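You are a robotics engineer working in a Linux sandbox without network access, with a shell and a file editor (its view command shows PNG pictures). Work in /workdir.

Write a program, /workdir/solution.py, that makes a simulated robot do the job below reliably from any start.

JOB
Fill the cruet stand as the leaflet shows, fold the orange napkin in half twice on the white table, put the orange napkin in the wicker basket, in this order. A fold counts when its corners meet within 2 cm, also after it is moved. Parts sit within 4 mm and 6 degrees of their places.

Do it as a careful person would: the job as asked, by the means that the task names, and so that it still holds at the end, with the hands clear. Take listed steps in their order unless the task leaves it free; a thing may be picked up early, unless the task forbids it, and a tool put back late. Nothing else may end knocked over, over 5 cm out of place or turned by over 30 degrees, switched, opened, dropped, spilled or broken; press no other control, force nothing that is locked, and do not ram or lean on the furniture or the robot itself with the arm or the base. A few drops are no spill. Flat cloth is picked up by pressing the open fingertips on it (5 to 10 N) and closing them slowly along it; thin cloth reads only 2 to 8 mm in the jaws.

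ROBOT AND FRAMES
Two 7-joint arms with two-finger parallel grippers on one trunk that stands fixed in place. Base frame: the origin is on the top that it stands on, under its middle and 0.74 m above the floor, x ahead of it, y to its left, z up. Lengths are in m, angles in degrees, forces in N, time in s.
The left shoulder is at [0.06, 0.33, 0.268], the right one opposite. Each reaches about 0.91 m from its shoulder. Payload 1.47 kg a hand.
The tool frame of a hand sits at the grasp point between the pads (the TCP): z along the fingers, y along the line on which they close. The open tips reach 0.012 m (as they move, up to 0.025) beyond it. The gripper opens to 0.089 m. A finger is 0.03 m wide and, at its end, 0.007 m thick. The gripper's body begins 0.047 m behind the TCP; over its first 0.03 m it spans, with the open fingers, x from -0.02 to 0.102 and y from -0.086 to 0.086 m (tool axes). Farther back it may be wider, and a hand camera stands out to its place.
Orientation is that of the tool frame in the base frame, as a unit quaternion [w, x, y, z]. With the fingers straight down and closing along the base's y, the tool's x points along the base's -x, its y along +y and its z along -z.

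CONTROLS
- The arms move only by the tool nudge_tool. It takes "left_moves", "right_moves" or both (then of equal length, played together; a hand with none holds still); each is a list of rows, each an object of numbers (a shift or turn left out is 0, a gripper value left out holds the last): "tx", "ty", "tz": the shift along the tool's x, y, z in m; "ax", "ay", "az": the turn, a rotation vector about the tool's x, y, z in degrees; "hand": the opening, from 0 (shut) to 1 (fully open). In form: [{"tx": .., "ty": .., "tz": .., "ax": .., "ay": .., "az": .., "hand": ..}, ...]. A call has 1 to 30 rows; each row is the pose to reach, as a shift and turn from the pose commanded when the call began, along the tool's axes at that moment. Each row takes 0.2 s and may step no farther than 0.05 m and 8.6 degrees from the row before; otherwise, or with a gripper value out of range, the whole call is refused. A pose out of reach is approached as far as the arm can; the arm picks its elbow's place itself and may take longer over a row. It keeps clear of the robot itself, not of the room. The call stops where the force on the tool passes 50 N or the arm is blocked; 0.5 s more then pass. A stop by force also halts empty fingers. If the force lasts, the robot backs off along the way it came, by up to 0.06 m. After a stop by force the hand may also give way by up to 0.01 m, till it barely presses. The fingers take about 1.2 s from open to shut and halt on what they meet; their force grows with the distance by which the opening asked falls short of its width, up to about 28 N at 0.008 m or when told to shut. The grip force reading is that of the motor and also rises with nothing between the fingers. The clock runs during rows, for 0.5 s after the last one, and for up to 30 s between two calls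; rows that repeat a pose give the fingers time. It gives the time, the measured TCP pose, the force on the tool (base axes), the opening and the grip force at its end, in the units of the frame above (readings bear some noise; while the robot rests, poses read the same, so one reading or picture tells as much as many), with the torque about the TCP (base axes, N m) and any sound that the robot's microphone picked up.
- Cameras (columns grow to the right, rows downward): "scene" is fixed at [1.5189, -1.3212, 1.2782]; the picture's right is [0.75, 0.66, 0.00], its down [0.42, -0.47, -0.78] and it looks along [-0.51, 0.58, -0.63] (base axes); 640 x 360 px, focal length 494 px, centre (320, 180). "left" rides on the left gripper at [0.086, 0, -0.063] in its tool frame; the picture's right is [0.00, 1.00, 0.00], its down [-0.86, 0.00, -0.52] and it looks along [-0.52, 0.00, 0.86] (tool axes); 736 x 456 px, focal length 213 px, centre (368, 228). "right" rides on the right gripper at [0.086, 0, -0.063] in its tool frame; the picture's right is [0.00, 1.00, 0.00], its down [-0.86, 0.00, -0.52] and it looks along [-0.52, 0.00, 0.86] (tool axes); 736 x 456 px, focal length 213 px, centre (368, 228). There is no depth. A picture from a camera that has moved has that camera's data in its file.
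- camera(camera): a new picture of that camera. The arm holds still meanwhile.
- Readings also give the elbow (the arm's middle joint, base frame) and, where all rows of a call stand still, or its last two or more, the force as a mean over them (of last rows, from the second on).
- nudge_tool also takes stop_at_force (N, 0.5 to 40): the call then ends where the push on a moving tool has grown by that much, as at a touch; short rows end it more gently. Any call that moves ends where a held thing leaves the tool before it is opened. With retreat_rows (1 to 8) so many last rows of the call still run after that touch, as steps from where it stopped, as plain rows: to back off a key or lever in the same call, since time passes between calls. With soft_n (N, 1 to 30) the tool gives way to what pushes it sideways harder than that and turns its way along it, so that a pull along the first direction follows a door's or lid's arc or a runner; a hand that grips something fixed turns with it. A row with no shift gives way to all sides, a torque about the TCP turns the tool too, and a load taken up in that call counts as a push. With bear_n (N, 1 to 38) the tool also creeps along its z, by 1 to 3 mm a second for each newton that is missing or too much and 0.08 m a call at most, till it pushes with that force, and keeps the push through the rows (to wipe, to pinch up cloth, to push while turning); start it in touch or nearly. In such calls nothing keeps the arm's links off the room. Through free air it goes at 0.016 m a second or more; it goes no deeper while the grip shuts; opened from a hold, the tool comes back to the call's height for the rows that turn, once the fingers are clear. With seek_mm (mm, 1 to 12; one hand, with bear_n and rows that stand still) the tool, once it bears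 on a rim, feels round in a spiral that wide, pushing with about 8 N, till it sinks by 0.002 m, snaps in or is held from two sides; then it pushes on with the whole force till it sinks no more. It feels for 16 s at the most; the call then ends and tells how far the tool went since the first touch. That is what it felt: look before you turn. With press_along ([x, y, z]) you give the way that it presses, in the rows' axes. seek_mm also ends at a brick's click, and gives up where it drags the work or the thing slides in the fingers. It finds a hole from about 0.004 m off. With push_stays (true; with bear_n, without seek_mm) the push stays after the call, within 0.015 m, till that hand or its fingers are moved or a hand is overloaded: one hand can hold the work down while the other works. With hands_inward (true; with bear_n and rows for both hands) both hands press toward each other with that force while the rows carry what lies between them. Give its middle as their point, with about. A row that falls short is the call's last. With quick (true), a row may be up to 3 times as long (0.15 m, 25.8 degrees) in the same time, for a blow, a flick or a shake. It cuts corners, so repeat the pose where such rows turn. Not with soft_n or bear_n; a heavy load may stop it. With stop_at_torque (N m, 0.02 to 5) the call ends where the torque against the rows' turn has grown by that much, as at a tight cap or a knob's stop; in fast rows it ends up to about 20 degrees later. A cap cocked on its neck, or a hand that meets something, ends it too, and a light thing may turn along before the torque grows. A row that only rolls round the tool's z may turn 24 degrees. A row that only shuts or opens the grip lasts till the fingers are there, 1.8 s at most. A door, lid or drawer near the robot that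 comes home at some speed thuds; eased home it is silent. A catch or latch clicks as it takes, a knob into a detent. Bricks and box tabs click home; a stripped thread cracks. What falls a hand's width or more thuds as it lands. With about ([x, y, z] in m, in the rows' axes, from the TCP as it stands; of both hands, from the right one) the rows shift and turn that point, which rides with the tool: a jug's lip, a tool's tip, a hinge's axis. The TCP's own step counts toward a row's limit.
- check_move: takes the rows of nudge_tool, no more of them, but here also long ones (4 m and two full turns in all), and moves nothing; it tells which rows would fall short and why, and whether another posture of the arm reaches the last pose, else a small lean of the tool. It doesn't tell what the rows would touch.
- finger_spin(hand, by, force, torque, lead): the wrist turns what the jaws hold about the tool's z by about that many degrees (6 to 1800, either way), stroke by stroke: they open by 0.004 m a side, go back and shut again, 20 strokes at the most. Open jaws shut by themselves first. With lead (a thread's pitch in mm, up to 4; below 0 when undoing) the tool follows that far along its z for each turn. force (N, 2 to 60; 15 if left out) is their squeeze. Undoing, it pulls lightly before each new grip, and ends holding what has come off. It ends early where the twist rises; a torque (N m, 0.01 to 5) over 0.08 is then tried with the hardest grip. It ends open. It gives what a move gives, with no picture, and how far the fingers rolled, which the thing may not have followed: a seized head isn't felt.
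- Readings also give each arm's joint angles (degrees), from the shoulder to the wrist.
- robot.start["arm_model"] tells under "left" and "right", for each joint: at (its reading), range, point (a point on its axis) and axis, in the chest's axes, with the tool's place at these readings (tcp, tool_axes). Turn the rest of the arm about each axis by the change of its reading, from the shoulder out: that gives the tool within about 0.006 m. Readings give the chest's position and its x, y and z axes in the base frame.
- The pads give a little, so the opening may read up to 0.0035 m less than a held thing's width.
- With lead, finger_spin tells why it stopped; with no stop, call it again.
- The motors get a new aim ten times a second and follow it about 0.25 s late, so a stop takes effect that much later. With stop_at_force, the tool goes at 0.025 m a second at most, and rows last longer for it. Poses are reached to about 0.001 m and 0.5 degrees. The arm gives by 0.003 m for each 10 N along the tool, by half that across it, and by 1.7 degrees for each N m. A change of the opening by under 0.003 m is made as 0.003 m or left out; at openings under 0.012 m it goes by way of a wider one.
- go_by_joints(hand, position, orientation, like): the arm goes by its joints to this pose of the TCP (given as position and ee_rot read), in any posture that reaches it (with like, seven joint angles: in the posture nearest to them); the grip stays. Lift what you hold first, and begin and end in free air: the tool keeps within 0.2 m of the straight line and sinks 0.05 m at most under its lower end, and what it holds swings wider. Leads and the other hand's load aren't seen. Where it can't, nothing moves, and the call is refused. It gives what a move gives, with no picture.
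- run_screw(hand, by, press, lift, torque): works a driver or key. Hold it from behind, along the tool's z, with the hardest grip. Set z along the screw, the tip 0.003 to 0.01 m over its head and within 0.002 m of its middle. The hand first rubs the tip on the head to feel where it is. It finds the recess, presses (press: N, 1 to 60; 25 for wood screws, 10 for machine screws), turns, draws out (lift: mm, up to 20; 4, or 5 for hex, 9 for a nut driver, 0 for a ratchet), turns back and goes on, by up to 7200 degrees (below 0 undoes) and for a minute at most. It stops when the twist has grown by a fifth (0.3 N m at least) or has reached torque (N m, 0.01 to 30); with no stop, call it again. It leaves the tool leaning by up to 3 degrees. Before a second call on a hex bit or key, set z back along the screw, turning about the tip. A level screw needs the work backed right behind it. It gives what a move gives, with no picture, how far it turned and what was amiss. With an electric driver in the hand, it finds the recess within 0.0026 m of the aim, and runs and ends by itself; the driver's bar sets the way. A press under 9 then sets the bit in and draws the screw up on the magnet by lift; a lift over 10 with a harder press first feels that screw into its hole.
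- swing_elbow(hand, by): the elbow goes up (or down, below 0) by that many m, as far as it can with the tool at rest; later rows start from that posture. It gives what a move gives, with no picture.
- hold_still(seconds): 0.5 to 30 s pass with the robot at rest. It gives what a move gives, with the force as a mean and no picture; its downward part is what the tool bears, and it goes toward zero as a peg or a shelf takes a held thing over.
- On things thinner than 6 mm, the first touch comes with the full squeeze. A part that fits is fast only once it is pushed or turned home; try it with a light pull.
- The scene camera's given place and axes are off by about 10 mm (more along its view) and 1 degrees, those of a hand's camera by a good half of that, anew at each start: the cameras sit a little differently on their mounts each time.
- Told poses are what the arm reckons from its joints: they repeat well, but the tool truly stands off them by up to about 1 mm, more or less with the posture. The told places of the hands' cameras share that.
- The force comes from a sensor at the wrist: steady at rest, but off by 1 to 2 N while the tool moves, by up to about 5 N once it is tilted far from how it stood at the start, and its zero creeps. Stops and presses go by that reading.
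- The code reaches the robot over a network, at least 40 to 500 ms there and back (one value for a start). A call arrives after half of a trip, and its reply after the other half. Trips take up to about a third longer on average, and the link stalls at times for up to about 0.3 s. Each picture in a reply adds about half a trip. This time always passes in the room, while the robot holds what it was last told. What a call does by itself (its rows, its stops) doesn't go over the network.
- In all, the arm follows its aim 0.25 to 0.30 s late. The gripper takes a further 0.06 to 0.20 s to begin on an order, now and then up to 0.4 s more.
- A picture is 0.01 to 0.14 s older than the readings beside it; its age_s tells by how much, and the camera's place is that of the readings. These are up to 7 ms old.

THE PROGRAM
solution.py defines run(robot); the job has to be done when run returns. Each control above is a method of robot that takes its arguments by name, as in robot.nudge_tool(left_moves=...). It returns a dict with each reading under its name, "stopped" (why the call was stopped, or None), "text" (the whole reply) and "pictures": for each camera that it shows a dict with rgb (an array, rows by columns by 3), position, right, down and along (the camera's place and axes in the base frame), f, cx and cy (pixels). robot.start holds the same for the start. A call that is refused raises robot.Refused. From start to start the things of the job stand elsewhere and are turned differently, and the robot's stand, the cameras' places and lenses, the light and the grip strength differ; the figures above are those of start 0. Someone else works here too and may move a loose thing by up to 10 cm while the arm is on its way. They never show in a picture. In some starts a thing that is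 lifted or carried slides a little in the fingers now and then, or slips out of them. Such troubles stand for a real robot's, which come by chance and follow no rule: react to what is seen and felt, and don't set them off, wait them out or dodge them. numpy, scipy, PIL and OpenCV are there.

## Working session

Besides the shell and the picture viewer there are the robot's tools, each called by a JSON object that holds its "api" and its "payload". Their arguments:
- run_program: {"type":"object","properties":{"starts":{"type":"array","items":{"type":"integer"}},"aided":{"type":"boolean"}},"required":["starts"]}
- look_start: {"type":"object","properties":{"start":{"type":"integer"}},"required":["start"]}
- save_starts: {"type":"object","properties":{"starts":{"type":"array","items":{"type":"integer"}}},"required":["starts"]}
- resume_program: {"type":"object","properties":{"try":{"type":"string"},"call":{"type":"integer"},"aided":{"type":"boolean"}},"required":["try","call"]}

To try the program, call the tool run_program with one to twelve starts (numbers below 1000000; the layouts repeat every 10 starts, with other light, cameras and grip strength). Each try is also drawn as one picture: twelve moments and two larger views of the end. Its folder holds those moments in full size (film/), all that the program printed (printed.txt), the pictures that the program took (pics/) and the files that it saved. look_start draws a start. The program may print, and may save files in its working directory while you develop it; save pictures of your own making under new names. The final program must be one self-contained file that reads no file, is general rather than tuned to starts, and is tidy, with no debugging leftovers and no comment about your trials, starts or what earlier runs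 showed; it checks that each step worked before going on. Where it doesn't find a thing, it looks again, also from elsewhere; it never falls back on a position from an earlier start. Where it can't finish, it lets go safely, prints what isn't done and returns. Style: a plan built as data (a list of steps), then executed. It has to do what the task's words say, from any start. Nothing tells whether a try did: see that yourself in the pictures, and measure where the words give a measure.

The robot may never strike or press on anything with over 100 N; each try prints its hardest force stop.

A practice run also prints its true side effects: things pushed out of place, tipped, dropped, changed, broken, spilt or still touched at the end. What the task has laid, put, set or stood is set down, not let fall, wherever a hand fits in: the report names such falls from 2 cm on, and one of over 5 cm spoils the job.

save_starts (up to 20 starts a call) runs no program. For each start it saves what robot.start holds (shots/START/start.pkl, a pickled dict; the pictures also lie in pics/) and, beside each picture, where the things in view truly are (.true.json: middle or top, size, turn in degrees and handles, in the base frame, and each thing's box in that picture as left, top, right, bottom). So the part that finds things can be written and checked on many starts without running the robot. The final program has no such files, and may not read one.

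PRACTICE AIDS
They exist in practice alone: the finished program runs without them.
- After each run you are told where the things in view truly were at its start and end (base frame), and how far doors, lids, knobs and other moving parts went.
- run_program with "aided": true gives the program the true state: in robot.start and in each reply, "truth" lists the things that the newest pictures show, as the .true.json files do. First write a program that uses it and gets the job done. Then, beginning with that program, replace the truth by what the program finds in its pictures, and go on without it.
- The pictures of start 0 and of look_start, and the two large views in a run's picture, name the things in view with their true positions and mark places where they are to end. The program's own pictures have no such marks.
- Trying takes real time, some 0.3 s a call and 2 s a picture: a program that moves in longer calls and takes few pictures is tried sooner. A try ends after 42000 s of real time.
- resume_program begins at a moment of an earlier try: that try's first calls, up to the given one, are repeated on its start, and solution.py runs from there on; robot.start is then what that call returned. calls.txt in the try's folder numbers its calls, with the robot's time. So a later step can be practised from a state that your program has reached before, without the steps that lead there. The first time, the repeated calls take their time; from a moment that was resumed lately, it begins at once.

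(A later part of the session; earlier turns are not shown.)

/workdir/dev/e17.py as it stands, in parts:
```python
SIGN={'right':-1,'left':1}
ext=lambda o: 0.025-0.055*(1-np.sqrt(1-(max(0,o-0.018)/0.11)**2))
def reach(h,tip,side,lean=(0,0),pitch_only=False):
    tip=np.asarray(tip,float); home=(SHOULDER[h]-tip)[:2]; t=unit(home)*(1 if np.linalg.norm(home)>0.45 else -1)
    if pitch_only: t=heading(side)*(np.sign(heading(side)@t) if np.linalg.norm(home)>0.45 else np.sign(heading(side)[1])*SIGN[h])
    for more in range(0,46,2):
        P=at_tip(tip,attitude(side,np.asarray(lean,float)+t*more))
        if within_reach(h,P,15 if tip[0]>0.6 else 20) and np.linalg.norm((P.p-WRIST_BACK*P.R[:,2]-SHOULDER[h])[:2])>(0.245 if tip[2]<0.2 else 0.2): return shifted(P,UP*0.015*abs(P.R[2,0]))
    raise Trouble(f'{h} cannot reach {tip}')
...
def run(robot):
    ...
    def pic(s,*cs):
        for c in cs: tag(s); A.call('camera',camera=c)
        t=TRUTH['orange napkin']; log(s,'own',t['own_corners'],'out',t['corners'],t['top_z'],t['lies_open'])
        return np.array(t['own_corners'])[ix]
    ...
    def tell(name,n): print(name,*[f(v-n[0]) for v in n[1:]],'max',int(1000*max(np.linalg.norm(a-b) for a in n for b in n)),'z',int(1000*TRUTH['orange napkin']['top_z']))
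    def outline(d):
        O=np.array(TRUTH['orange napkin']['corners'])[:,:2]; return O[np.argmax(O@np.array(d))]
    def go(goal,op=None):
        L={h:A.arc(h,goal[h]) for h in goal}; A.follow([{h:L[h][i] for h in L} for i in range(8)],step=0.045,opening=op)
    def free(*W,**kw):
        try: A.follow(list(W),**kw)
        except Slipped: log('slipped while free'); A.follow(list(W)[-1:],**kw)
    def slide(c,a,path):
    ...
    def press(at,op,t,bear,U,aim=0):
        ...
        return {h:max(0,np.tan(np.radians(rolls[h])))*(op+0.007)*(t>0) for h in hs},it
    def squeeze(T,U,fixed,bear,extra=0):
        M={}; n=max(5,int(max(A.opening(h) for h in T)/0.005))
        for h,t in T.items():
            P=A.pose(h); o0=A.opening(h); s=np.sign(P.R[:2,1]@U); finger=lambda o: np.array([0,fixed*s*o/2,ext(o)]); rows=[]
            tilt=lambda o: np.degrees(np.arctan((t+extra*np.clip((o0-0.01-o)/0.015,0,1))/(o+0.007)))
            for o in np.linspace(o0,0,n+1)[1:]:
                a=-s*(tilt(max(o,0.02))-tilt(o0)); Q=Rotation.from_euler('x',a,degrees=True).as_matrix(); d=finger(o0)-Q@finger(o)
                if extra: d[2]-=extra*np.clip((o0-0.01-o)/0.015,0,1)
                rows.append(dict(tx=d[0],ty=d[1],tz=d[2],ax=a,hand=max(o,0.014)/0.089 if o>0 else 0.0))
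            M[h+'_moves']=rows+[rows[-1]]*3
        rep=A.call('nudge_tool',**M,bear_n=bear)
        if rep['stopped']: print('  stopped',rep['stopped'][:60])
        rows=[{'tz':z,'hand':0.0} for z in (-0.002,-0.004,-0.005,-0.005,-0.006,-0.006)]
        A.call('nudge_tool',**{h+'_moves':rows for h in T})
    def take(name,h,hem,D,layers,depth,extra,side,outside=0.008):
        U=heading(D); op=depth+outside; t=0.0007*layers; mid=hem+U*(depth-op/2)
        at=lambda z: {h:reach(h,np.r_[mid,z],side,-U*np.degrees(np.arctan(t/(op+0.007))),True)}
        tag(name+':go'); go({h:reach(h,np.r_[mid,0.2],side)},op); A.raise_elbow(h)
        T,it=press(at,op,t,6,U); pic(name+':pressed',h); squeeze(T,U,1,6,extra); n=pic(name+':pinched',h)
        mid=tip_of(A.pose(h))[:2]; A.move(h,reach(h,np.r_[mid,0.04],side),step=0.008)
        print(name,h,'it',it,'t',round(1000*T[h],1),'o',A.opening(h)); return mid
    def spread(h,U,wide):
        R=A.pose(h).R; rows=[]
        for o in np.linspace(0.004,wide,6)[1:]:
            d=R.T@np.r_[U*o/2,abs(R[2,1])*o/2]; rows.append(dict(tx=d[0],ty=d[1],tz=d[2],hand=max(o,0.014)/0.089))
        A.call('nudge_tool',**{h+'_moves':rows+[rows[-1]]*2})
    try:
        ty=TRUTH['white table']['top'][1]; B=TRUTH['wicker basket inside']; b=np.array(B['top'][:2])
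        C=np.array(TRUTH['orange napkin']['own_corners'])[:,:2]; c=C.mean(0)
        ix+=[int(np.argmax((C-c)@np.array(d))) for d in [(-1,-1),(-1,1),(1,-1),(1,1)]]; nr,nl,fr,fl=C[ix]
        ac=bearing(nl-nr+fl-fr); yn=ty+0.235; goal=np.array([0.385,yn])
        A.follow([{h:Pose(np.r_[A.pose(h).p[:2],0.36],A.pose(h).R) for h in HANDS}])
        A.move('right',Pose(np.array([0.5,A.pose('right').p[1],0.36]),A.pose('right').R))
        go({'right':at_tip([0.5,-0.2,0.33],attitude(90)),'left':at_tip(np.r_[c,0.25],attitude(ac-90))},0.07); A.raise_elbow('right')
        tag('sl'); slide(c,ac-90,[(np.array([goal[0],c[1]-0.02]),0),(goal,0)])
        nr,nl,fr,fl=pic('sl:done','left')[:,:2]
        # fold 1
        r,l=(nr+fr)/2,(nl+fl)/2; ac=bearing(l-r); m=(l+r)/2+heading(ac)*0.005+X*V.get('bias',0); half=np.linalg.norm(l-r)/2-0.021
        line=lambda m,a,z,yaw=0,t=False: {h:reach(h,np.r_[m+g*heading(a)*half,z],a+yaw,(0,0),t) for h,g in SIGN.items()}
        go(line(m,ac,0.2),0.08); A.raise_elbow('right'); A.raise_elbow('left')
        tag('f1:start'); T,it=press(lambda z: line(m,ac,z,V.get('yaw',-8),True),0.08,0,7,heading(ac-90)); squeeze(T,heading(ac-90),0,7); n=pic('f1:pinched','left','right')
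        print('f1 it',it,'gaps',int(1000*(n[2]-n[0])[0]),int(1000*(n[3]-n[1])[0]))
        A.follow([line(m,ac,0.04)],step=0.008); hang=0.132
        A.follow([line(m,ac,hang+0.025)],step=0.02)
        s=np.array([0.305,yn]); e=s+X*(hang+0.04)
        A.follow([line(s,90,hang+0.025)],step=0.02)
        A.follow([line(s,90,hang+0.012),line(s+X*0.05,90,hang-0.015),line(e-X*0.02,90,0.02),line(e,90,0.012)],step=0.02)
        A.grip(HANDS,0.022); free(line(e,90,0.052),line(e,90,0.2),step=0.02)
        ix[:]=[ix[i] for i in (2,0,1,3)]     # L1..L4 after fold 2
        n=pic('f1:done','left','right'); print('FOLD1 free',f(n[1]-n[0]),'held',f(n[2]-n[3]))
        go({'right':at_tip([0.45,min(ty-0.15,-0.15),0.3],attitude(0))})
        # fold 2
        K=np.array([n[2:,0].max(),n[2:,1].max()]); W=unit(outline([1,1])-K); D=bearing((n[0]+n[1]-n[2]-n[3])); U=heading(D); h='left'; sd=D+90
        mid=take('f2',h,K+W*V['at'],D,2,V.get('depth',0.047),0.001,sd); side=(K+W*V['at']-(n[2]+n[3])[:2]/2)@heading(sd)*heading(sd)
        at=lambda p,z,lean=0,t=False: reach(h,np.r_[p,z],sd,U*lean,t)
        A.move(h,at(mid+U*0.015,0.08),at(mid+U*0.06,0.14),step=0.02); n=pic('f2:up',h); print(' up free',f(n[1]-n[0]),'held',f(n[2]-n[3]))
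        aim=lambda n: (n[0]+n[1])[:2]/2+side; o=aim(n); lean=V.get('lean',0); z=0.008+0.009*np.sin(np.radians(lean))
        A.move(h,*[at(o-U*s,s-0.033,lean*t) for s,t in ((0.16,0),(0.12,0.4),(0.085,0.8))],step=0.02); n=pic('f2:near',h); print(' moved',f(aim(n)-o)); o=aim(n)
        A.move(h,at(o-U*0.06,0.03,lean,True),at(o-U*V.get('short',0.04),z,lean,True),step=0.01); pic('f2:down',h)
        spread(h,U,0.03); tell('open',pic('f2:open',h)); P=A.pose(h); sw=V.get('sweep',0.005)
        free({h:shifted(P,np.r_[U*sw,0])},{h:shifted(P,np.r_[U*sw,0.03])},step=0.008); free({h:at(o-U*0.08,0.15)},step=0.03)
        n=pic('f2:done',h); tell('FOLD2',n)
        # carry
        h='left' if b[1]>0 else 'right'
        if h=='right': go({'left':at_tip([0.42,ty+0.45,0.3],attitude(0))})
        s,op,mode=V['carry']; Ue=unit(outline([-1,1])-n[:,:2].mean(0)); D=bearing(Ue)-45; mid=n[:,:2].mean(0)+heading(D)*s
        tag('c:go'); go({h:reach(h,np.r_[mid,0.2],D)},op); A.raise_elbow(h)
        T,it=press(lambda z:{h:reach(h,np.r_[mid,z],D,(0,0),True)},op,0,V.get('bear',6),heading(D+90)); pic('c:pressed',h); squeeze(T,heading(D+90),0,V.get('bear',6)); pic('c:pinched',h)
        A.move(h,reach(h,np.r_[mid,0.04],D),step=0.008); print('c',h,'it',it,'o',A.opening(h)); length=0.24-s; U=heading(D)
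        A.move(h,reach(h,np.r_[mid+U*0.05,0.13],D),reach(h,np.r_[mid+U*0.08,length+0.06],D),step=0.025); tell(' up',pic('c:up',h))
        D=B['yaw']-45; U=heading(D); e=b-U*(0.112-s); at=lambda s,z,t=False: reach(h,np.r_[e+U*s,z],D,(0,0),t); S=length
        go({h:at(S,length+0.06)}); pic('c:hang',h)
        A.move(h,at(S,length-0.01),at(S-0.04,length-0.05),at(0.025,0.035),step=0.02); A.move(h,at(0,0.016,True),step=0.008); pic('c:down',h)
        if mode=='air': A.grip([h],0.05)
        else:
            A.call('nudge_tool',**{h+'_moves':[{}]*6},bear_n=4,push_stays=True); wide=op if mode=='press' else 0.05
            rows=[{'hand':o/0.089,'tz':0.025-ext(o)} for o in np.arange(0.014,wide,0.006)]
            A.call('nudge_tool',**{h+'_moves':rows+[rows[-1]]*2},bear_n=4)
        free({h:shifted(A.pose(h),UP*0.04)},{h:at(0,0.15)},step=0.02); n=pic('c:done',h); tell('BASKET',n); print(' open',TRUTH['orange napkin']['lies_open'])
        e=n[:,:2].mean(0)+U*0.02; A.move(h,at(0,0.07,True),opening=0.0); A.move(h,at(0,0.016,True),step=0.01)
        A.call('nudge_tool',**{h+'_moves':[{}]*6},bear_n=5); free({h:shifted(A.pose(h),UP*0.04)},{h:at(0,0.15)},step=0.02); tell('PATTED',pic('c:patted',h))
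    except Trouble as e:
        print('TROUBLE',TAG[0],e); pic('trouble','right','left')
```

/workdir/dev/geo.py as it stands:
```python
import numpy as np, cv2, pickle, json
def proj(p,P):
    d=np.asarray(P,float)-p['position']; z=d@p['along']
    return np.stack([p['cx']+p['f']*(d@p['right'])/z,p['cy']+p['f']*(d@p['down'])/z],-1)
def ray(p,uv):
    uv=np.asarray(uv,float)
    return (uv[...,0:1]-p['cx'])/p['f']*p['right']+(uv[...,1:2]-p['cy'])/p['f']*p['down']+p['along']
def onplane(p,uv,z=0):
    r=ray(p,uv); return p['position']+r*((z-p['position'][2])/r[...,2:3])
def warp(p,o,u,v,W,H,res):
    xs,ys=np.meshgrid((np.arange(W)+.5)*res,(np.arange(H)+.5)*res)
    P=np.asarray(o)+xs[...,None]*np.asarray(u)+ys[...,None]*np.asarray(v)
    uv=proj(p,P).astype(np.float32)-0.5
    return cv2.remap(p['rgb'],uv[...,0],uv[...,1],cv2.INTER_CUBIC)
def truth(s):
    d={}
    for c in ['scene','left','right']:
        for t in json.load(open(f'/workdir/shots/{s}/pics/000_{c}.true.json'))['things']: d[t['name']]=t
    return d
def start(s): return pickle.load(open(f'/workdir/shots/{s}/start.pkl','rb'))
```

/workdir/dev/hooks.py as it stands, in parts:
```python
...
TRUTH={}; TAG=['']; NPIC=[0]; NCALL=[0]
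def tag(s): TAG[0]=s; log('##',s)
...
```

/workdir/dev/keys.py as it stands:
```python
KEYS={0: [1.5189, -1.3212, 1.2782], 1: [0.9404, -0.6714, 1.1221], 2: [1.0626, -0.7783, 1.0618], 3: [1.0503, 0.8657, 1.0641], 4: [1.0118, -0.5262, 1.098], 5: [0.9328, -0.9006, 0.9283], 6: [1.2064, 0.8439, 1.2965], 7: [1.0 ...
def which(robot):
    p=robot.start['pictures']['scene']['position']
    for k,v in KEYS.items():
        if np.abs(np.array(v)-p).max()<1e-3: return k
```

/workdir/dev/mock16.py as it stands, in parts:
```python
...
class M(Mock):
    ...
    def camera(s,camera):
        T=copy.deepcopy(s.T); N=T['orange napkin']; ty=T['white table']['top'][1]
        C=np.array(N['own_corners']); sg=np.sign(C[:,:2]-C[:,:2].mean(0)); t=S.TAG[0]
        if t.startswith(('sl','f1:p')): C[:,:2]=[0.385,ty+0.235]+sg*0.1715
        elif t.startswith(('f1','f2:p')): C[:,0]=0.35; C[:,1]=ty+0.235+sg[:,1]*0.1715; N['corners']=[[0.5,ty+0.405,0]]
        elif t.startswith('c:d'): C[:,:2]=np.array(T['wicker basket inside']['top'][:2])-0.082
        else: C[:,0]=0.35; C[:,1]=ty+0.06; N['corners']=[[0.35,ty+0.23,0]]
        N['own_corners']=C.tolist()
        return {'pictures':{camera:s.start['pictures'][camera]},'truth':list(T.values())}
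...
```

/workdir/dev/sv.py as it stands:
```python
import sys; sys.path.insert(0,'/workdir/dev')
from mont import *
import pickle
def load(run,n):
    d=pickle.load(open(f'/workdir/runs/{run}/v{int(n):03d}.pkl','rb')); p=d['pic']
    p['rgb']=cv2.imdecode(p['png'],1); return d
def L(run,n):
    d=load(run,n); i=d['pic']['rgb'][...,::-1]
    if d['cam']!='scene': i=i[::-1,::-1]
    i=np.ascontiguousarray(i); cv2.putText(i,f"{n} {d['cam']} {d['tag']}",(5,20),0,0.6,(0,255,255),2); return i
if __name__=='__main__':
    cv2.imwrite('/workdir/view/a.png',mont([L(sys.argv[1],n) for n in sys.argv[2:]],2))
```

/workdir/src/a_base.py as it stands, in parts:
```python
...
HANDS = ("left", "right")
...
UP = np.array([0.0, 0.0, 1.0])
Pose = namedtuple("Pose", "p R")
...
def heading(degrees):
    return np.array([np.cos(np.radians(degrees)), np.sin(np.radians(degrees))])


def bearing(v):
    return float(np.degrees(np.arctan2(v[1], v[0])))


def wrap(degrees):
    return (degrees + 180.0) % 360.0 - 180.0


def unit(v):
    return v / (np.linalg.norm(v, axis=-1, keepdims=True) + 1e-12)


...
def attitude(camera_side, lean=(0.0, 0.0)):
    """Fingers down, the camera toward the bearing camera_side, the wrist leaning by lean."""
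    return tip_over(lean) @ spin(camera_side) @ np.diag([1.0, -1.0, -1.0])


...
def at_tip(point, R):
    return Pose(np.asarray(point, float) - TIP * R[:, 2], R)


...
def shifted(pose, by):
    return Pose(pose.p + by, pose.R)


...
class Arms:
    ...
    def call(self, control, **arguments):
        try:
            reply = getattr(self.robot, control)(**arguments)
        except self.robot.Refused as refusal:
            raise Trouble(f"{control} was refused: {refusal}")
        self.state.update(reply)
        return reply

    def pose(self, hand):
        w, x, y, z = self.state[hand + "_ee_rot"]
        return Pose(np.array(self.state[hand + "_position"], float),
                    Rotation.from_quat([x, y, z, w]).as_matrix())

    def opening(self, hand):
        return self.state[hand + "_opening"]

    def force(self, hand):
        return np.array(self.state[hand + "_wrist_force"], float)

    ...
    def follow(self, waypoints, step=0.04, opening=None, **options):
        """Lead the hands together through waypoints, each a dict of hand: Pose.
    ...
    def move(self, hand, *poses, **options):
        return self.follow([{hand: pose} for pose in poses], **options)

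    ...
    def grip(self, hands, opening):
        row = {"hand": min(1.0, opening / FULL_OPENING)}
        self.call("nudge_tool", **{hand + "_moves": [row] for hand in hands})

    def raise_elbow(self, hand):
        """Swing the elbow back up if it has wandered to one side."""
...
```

```bash
cd /workdir && cat dev/mock.py dev/collide.py dev/crop.py
```

```text
import sys, os; sys.path.insert(0,'/workdir/dev'); sys.path.insert(0,'/workdir')
from geo import *
from scipy.spatial.transform import Rotation as Rot
class Mock:
    class Refused(Exception): pass
    def __init__(s,k):
        s.start=start(k); s.start['truth']=list(truth(k).values()); s.st={a:b for a,b in s.start.items() if a not in('pictures','truth')}; s.st['stopped']=None; s.st['text']=''
    def nudge_tool(s,left_moves=None,right_moves=None,**kw):
        for h,rows in (('left',left_moves),('right',right_moves)):
            if not rows: continue
            assert len(rows)<=30
            w,x,y,z=s.st[h+'_ee_rot']; R=Rot.from_quat([x,y,z,w]); p=np.array(s.st[h+'_position']); lt=np.zeros(3); lr=Rot.identity()
            for r in rows:
                t=np.array([r.get(k,0) for k in('tx','ty','tz')]); q=Rot.from_rotvec([r.get(k,0) for k in('ax','ay','az')],degrees=True)
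                assert np.linalg.norm(t-lt)<=0.05 and np.degrees((lr.inv()*q).magnitude())<=8.6,(t,lt); lt,lr=t,q
                if 'hand' in r: assert 0<=r['hand']<=1; s.st[h+'_opening']=max(0.002,r['hand']*0.089)
            s.st[h+'_position']=(p+R.apply(t)).round(4).tolist(); x,y,z,w=(R*q).as_quat(); s.st[h+'_ee_rot']=[w,x,y,z]; s.st['time_s']+=0.2*len(rows)+0.5
            import solution as S; P=np.array(s.st[h+'_position']); sd=S.side_and_lean((R*q).as_matrix())[0]; s.st[h+'_joint angles']=s.st[h+'_joint angles'][:6]+[S.wrap(sd-S.bearing(P-S.SHOULDER[h]))*(1 if h=='left' else -1)]
        return dict(s.st)
    def camera(s,camera): return {'pictures':{camera:s.start['pictures'][camera]},'truth':s.start['truth']}
    def swing_elbow(s,**k): return dict(s.st)
    def hold_still(s,**k): return dict(s.st)
if __name__=='__main__':
    os.makedirs('/tmp/mock',exist_ok=True); os.chdir('/tmp/mock')
    import solution
    if len(sys.argv)>2: solution.within_reach=lambda *a,**k: True
    solution.run(Mock(int(sys.argv[1])))
import numpy as np
from scipy.spatial.transform import Rotation as Rot
from scipy.spatial import cKDTree
def box(x,y,z,s=0.008):
    g=[np.linspace(a,b,max(2,int((b-a)/s)+1)) for a,b in (x,y,z)]
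    P=np.stack(np.meshgrid(*g),-1).reshape(-1,3)
    return P[sum(np.isclose(P[:,i],v) for i,r in enumerate((x,y,z)) for v in r)>0]
def cyl(r,z0,z1,c=(0,0),s=0.008):
    a=np.linspace(0,2*np.pi,max(8,int(2*np.pi*r/s)),endpoint=False); z=np.linspace(z0,z1,max(2,int(abs(z1-z0)/s)+1))
    return np.array([(c[0]+r*np.cos(t),c[1]+r*np.sin(t),h) for t in a for h in z])
BODY=np.vstack([box((-.056,0),(-.03,.03),(-.122,-.087)),box((.075,.11),(-.024,.024),(-.09,-.047)),box((0,.08),(-.02,.02),(-.11,-.08)),cyl(.04,-.25,-.08)])
def hand(o):
    e=0.025-0.055*(1-np.sqrt(1-(max(0,o-0.018)/0.11)**2)); w=0.052+0.38*o; P=[BODY]
    for g in (1,-1):
        P+=[box((-.015,.015),sorted((g*o/2,g*(o/2+.008))),(e-.03,e)),box((-.015,.015),sorted((g*o/2,g*(o/2+.018))),(e-.06,e-.03)),box((-.02,.02),sorted((g*.02,g*w)),(-.085,-.047))]
    return np.vstack(P)
def world(T,filled=True):
    ty=T['white table']['top'][1]; s=T['cruet stand']; B=T['wicker basket inside']; O={}
    R=Rot.from_euler('z',s['yaw']-90,degrees=True); c=np.r_[s['centre'][:2],0]; st=[box((-.068,.068),(-.11,.11),(0.011,0.012)),box((-.065,-.061),(-.036,.036),(0,.163))]
    for k in (-1,0,1): st+=[cyl(r,a,b,(-.0236,.072*k)) for r,a,b in ((.0225,.012,.074),(.016,.075,.086),(.0105,.086,.12),(.003,.12,.14))]
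    for k in (-1.5,-.5,.5,1.5): st+=[cyl(.016,.012,.078,(.0424,.056*k))]
    O['stand']=R.apply(np.vstack(st))+c
    rim=np.vstack([box((-.12,.12),sorted((g*.114,g*.12)),(0,.038),.005) for g in (1,-1)]); rim=np.vstack([rim,rim[:,[1,0,2]]])
    O['basket']=Rot.from_euler('z',B['yaw'],degrees=True).apply(rim)+np.r_[B['top'][:2],0]
    O['green']=box((0,.85),(ty+.6,ty+.7),(.1,.125)); O['base']=cyl(.07,0,.33,(.06,.33))
    return {n:cKDTree(p) for n,p in O.items()}
def gaps(st,Wd):
    P={}; out={}
    for h in ('left','right'):
        w,x,y,z=st[h+'_ee_rot']; P[h]=Rot.from_quat([x,y,z,w]).apply(hand(st[h+'_opening']))+st[h+'_position']
        for n,t in Wd.items(): out[h[0]+'-'+n]=t.query(P[h],distance_upper_bound=0.03)[0].min()
    out['hands']=cKDTree(P['left']).query(P['right'],distance_upper_bound=0.03)[0].min()
    return out
import sys; sys.path.insert(0,'/workdir/dev')
from sv import *
def C(run,n,box=(60,330,168,568),z=1.2,g=0.75):
    d=load(run,n); i=d['pic']['rgb'][...,::-1]
    if d['cam']!='scene': i=i[::-1,::-1]
    i=i[box[0]:box[1],box[2]:box[3]]
    i=cv2.resize((255*(i/255.)**g).astype(np.uint8),None,fx=z,fy=z,interpolation=cv2.INTER_CUBIC)
    cv2.putText(i,f"{run[-7:]} {n} {d['cam']} {d['tag']}",(5,16),0,0.5,(0,255,255),1); return i
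def find(run,tag,cam):
    for l in open(f'/workdir/runs/{run}/log.txt'):
        w=l.split()
        if len(w)>4 and w[1]=='pic' and w[3]==cam and ' '.join(w[4:])==tag: yield int(w[2][1:])
```

```bash
cd /workdir && python - <<'E'
import pickle,glob,re
K={}
for d in glob.glob('shots/*'):
    k=int(d.split('/')[1]); s=pickle.load(open(d+'/start.pkl','rb')); K[k]=[round(float(v),4) for v in s['pictures']['scene']['position']]
src=open('dev/keys.py').read().split('\n'); src[0]='KEYS='+str(dict(sorted(K.items()))); open('dev/keys.py','w').write('\n'.join(src))
s=open('dev/e17.py').read()
head=s[:s.index("    try:\n        ty=")]
head=head.replace("def squeeze(T,U,fixed,bear,extra=0):\n        M={}; n=max(5,int(max(A.opening(h) for h in T)/0.005))","def squeeze(T,U,fixed,bear,extra=0,comp=1,step=0.005):\n        M={}; n=max(5,int(max(A.opening(h) for h in T)/step))")
head=head.replace("finger=lambda o: np.array([0,fixed*s*o/2,ext(o)])","finger=lambda o: np.array([0,fixed*s*o/2,comp*ext(o)])")
body='''    try:
        ty=TRUTH['white table']['top'][1]; B=TRUTH['wicker basket inside']; b=np.array(B['top'][:2])
        C=np.array(TRUTH['orange napkin']['own_corners'])[:,:2]; c=C.mean(0)
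        ix+=[int(np.argmax((C-c)@np.array(d))) for d in [(-1,-1),(-1,1),(1,-1),(1,1)]]; nr,nl,fr,fl=C[ix]
        ac=bearing(nl-nr+fl-fr); yn=ty+0.235; goal=np.array([0.385,yn])
        A.follow([{h:Pose(np.r_[A.pose(h).p[:2],0.36],A.pose(h).R) for h in HANDS}])
        A.move('right',Pose(np.array([0.5,A.pose('right').p[1],0.36]),A.pose('right').R))
        go({'right':at_tip([0.5,-0.2,0.33],attitude(90)),'left':at_tip(np.r_[c,0.25],attitude(ac-90))},0.07); A.raise_elbow('right')
        tag('sl'); slide(c,ac-90,[(np.array([goal[0],c[1]-0.02]),0),(goal,0)])
        n=pic('sl:done','left')
        # fold 1
        for attempt in range(3):
            nr,nl,fr,fl=n[:,:2]; r,l=(nr+fr)/2,(nl+fl)/2; ac=bearing(l-r); off=V['off']; m=(l+r)/2+heading(ac)*(off-0.016)/2; half=np.linalg.norm(l-r)/2-(off+0.016)/2
            line=lambda m,a,z,yaw=0,t=False,slack=0: {h:reach(h,np.r_[m+g*heading(a)*(half-slack),z],a+yaw,(0,0),t) for h,g in SIGN.items()}
            go(line(m,ac,0.2 if attempt==0 else 0.1),0.08); A.raise_elbow('right'); A.raise_elbow('left')
            tag('f1:start'); T,it=press(lambda z: line(m,ac,z,V['yaw'],True),0.08,0,7,heading(ac-90)); squeeze(T,heading(ac-90),0,7,0,*V['sq']); n=pic('f1:pinched','left','right')
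            pull=(A.force('right')[1]-A.force('left')[1])/2; R,L=A.pose('right').p,A.pose('left').p; d=np.array([R[0]-n[0,0],n[2,0]-R[0],L[0]-n[1,0],n[3,0]-L[0]])
            print('f1 it',it,'d',np.round(1000*d).astype(int),'pull %.1f'%pull,A.opening('right'),A.opening('left'))
            if attempt==2 or (pull<1.25 and d.max()<0.139 and not (V.get('force') and attempt==0)): break
            tag('f1:reopen'); A.call('nudge_tool',left_moves=[{}]*6,right_moves=[{}]*6,bear_n=6,push_stays=True)
            rows=[{'hand':o/0.089,'tz':0.025-ext(o)} for o in np.arange(0.014,0.089,0.006)]
            A.call('nudge_tool',left_moves=rows+[rows[-1]]*2,right_moves=rows+[rows[-1]]*2,bear_n=6)
            free(line(m,ac,0.04,V['yaw']),line(m,ac,0.1),step=0.02); n=pic('f1:reopened','left','right'); print(' reopened',f(n[2]-n[0]),f(n[3]-n[1]),int(1000*TRUTH['orange napkin']['top_z']))
        A.follow([line(m,ac,0.04,0,False,0.001)],step=0.008); hang=0.132; half-=0.001
        A.follow([line(m,ac,hang+0.025)],step=0.02)
        s=np.array([0.315,yn]); e=s+X*(hang+0.04)
        A.follow([line(s,90,hang+0.025)],step=0.02)
        A.follow([line(s,90,hang+0.012),line(s+X*0.05,90,hang-0.015),line(e-X*0.02,90,0.02),line(e,90,0.012)],step=0.02)
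        A.grip(HANDS,0.022); free(line(e,90,0.052),line(e,90,0.2),step=0.02)
        g=V['end']; ix[:]=[ix[i] for i in ((2,0,1,3) if g>0 else (3,1,0,2))]     # L1..L4 after fold 2
        n=pic('f1:done','left','right'); print('FOLD1 free',f(n[1]-n[0]),'held',f(n[2]-n[3]))
        go({'right':at_tip([0.42,min(ty-0.25,-0.25),0.33],attitude(0))})
        # fold 2
        K=np.array([n[2:,0].max(),g*(g*n[2:,1]).max()]); W=unit(outline([1,g])-K); D=bearing((n[0]+n[1]-n[2]-n[3])); U=heading(D); h='left'; sd=D+90*g
        mid=take('f2',h,K+W*0.085,D,2,0.043,0.001,sd); side=((K+W*0.085-(n[2]+n[3])[:2]/2)@heading(sd)-0.003)*heading(sd)
        at=lambda p,z,lean=0,t=False: reach(h,np.r_[p,z],sd,U*lean,t)
        A.move(h,at(mid+U*0.015,0.08),at(mid+U*0.06,0.14),step=0.02)
        aim=lambda n: (n[0]+n[1])[:2]/2+side; o=aim(n)
        A.move(h,*[at(o-U*s,s-0.033) for s in (0.16,0.12,0.085)],step=0.02)
        A.move(h,at(o-U*0.06,0.03,0,True),at(o-U*V['short'],0.008,0,True),step=0.01); pic('f2:down',h)
        spread(h,U,0.03); P=A.pose(h); sw=0.05 if g<0 else 0.025
        free({h:shifted(P,np.r_[U*sw,0])},{h:shifted(P,np.r_[U*sw,0.03])},step=0.008); free({h:at(o-U*0.08,0.15)},step=0.03)
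        n=pic('f2:done',h); tell('FOLD2',n)
        # carry
        mode,depth,high=V['carry']; O=np.array(TRUTH['orange napkin']['corners'])[:,:2]; c=O.mean(0); b=b-X*0.01
        if mode=='mid': E=heading(B['yaw']-180); lead=-U; stage=b-E*0.25
        else: E=heading(B['yaw']-155); lead=unit(c-n[:,:2].mean(0)); stage=b-E*0.3
        turn=wrap(bearing(E)-bearing(lead)); a=-turn/2-10
        tag('c:slide'); slide(c,a,[(np.array([0.45,ty+0.32]),a+turn*0.3),(np.array([0.57,ty+0.34]),a+turn*0.8),(np.array([stage[0],ty+0.33]),a+turn),(stage,a+turn)])
        n=pic('c:slid',h); tell('SLID',n); O=np.array(TRUTH['orange napkin']['corners'])[:,:2]; c=O.mean(0); D=bearing(-E)
        if mode=='mid':
            hem=c+E*np.sort((O-c)@E)[2:].mean(); sd=D-90; mid=take('c',h,hem,D,4,depth,0.002,sd,0.012); end=b+E*(0.08-depth)
        else:
            h='left' if b[1]>-0.02 else 'right'
            if h=='right': go({'left':at_tip([0.42,ty+0.45,0.3],attitude(0))})
            mid=outline(E)-E*depth; sd=D-180; op=0.086
            tag('c:go'); go({h:reach(h,np.r_[mid,0.22],sd)},op); A.raise_elbow(h)
            T,it=press(lambda z:{h:reach(h,np.r_[mid,z],sd,(0,0),True)},op,0,6,heading(D+90)); pic('c:pressed',h); squeeze(T,heading(D+90),0,6); pic('c:pinched',h)
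            A.move(h,reach(h,np.r_[mid,0.04],sd),step=0.008); print('c',h,'it',it,'o',A.opening(h)); end=b+E*(0.11-depth)
        at=lambda p,z: reach(h,np.r_[p,z],sd); L=(end-mid)@E
        A.move(h,at(mid+E*0.01,high),at(mid+E*0.09,high),step=0.012); tell(' rim',pic('c:rim',h))
        A.move(h,at(end-E*0.06,high),step=0.012); tell(' over',pic('c:over',h))
        A.move(h,at(end-E*0.02,0.045),at(end,0.018),step=0.01); tell(' down',pic('c:down',h)); print(' o',A.opening(h))
        if mode=='mid': spread(h,E,0.036)
        else: A.grip([h],0.05)
        free({h:shifted(A.pose(h),UP*0.04)},{h:at(b-E*0.02,0.18)},step=0.02); n=pic('c:done',h); tell('BASKET',n)
        O=np.array(TRUTH['orange napkin']['corners'])[:,:2]; print(' open',TRUTH['orange napkin']['lies_open'],'centre',f(O.mean(0)-b))
    except Trouble as e:
        print('TROUBLE',TAG[0],e); pic('trouble','right','left')
'''
open('dev/e18.py','w').write(head+body)
open('dev/v18.py','w').write('''_V=lambda off,yaw,sq,end,short,carry,**k: dict(off=off,yaw=yaw,sq=sq,end=end,short=short,carry=carry,**k)
_S1,_S2=(1,.005),(.5,.0034)
VARIANTS={2:_V(.016,-10,_S1,1,.035,('mid',.047,.06)),8:_V(.016,-10,_S1,-1,.035,('mid',.047,.085)),9:_V(.016,-10,_S2,1,.035,('mid',.06,.06)),12:_V(.016,-10,_S2,-1,.035,('cor',.035,.06)),
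22:_V(.026,-10,_S2,1,.035,('cor',.035,.06)),28:_V(.026,-9,_S2,-1,.035,('mid',.047,.06)),10:_V(.016,-9,_S2,-1,.035,('mid',.06,.085)),
1:_V(.016,-10,_S2,1,.035,('mid',.047,.11),force=1),3:_V(.026,-10,_S1,-1,.035,('cor',.035,.085),force=1),4:_V(.016,-9,_S1,-1,.035,('mid',.047,.06)),5:_V(.026,-10,_S1,1,.035,('mid',.047,.085)),7:_V(.026,-9,_S2,-1,.035,('mid',.06,.06))}
''')
m=open('dev/mock16.py').read()
m=m[:m.index("        if t.startswith(('sl'")]+'''        V=S.VARIANTS[s.k]; g=V['end']; b=np.array(T['wicker basket inside']['top'][:2]); sq=lambda c,a=0: (np.c_[Rot.from_euler('z',a,degrees=True).apply(np.c_[sg*0.084,[0]*4])[:,:2]+c,[0]*4]).tolist()
        if t.startswith(('sl','f1:re')): C[:,:2]=[0.385,ty+0.235]+sg*0.1715
        elif t.startswith('f1:p'): C[:,:2]=[0.385,ty+0.235]+sg*[0.13,0.1715]
        elif t.startswith(('f1','f2:p')): C[:,0]=0.36; C[:,1]=ty+0.235+sg[:,1]*0.1715; N['corners']=[[0.51,ty+0.235+g*0.17,0]]
        elif t.startswith('f2'): C[:,0]=0.36; C[:,1]=ty+0.235-g*0.17; N['corners']=sq([0.44,ty+0.235-g*0.085])
        else: N['corners']=sq(b+[-0.01,0.25]) if V['carry'][0]=='mid' else sq(b+[-0.137,0.272],-20)
        N['own_corners']=C.tolist()
        return {'pictures':{camera:s.start['pictures'][camera]},'truth':list(T.values())}
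for k in S.VARIANTS:
    m=M(k); o=io.StringIO()
    with contextlib.redirect_stdout(o): S.run(m)
    print(k,[l for l in o.getvalue().split('\\n') if 'TROUBLE' in l],m.near)
'''
open('dev/mock18.py','w').write(m)
E
cat src/a_base.py dev/keys.py dev/hooks.py dev/v18.py dev/e18.py > solution.py && time python dev/mock18.py
```

```text
2 [] {'c:go l-basket': 14}
8 [] {'c:go l-basket': 13}
9 [] {'f2:down l-stand': 13, 'c:go l-basket': 14}
12 [] {}
22 [] {}
28 [] {'c:go l-basket': 13}
10 [] {}
1 [] {'c:go l-basket': 14}
3 [] {'c:done J7left': -168}
4 [] {'c:done J7left': -169, 'c:go l-basket': 14}
5 [] {'c:go l-basket': 14}
7 [] {'c:go l-basket': 14}
real	0m13.544s
user	0m13.314s
sys	0m0.212s
```

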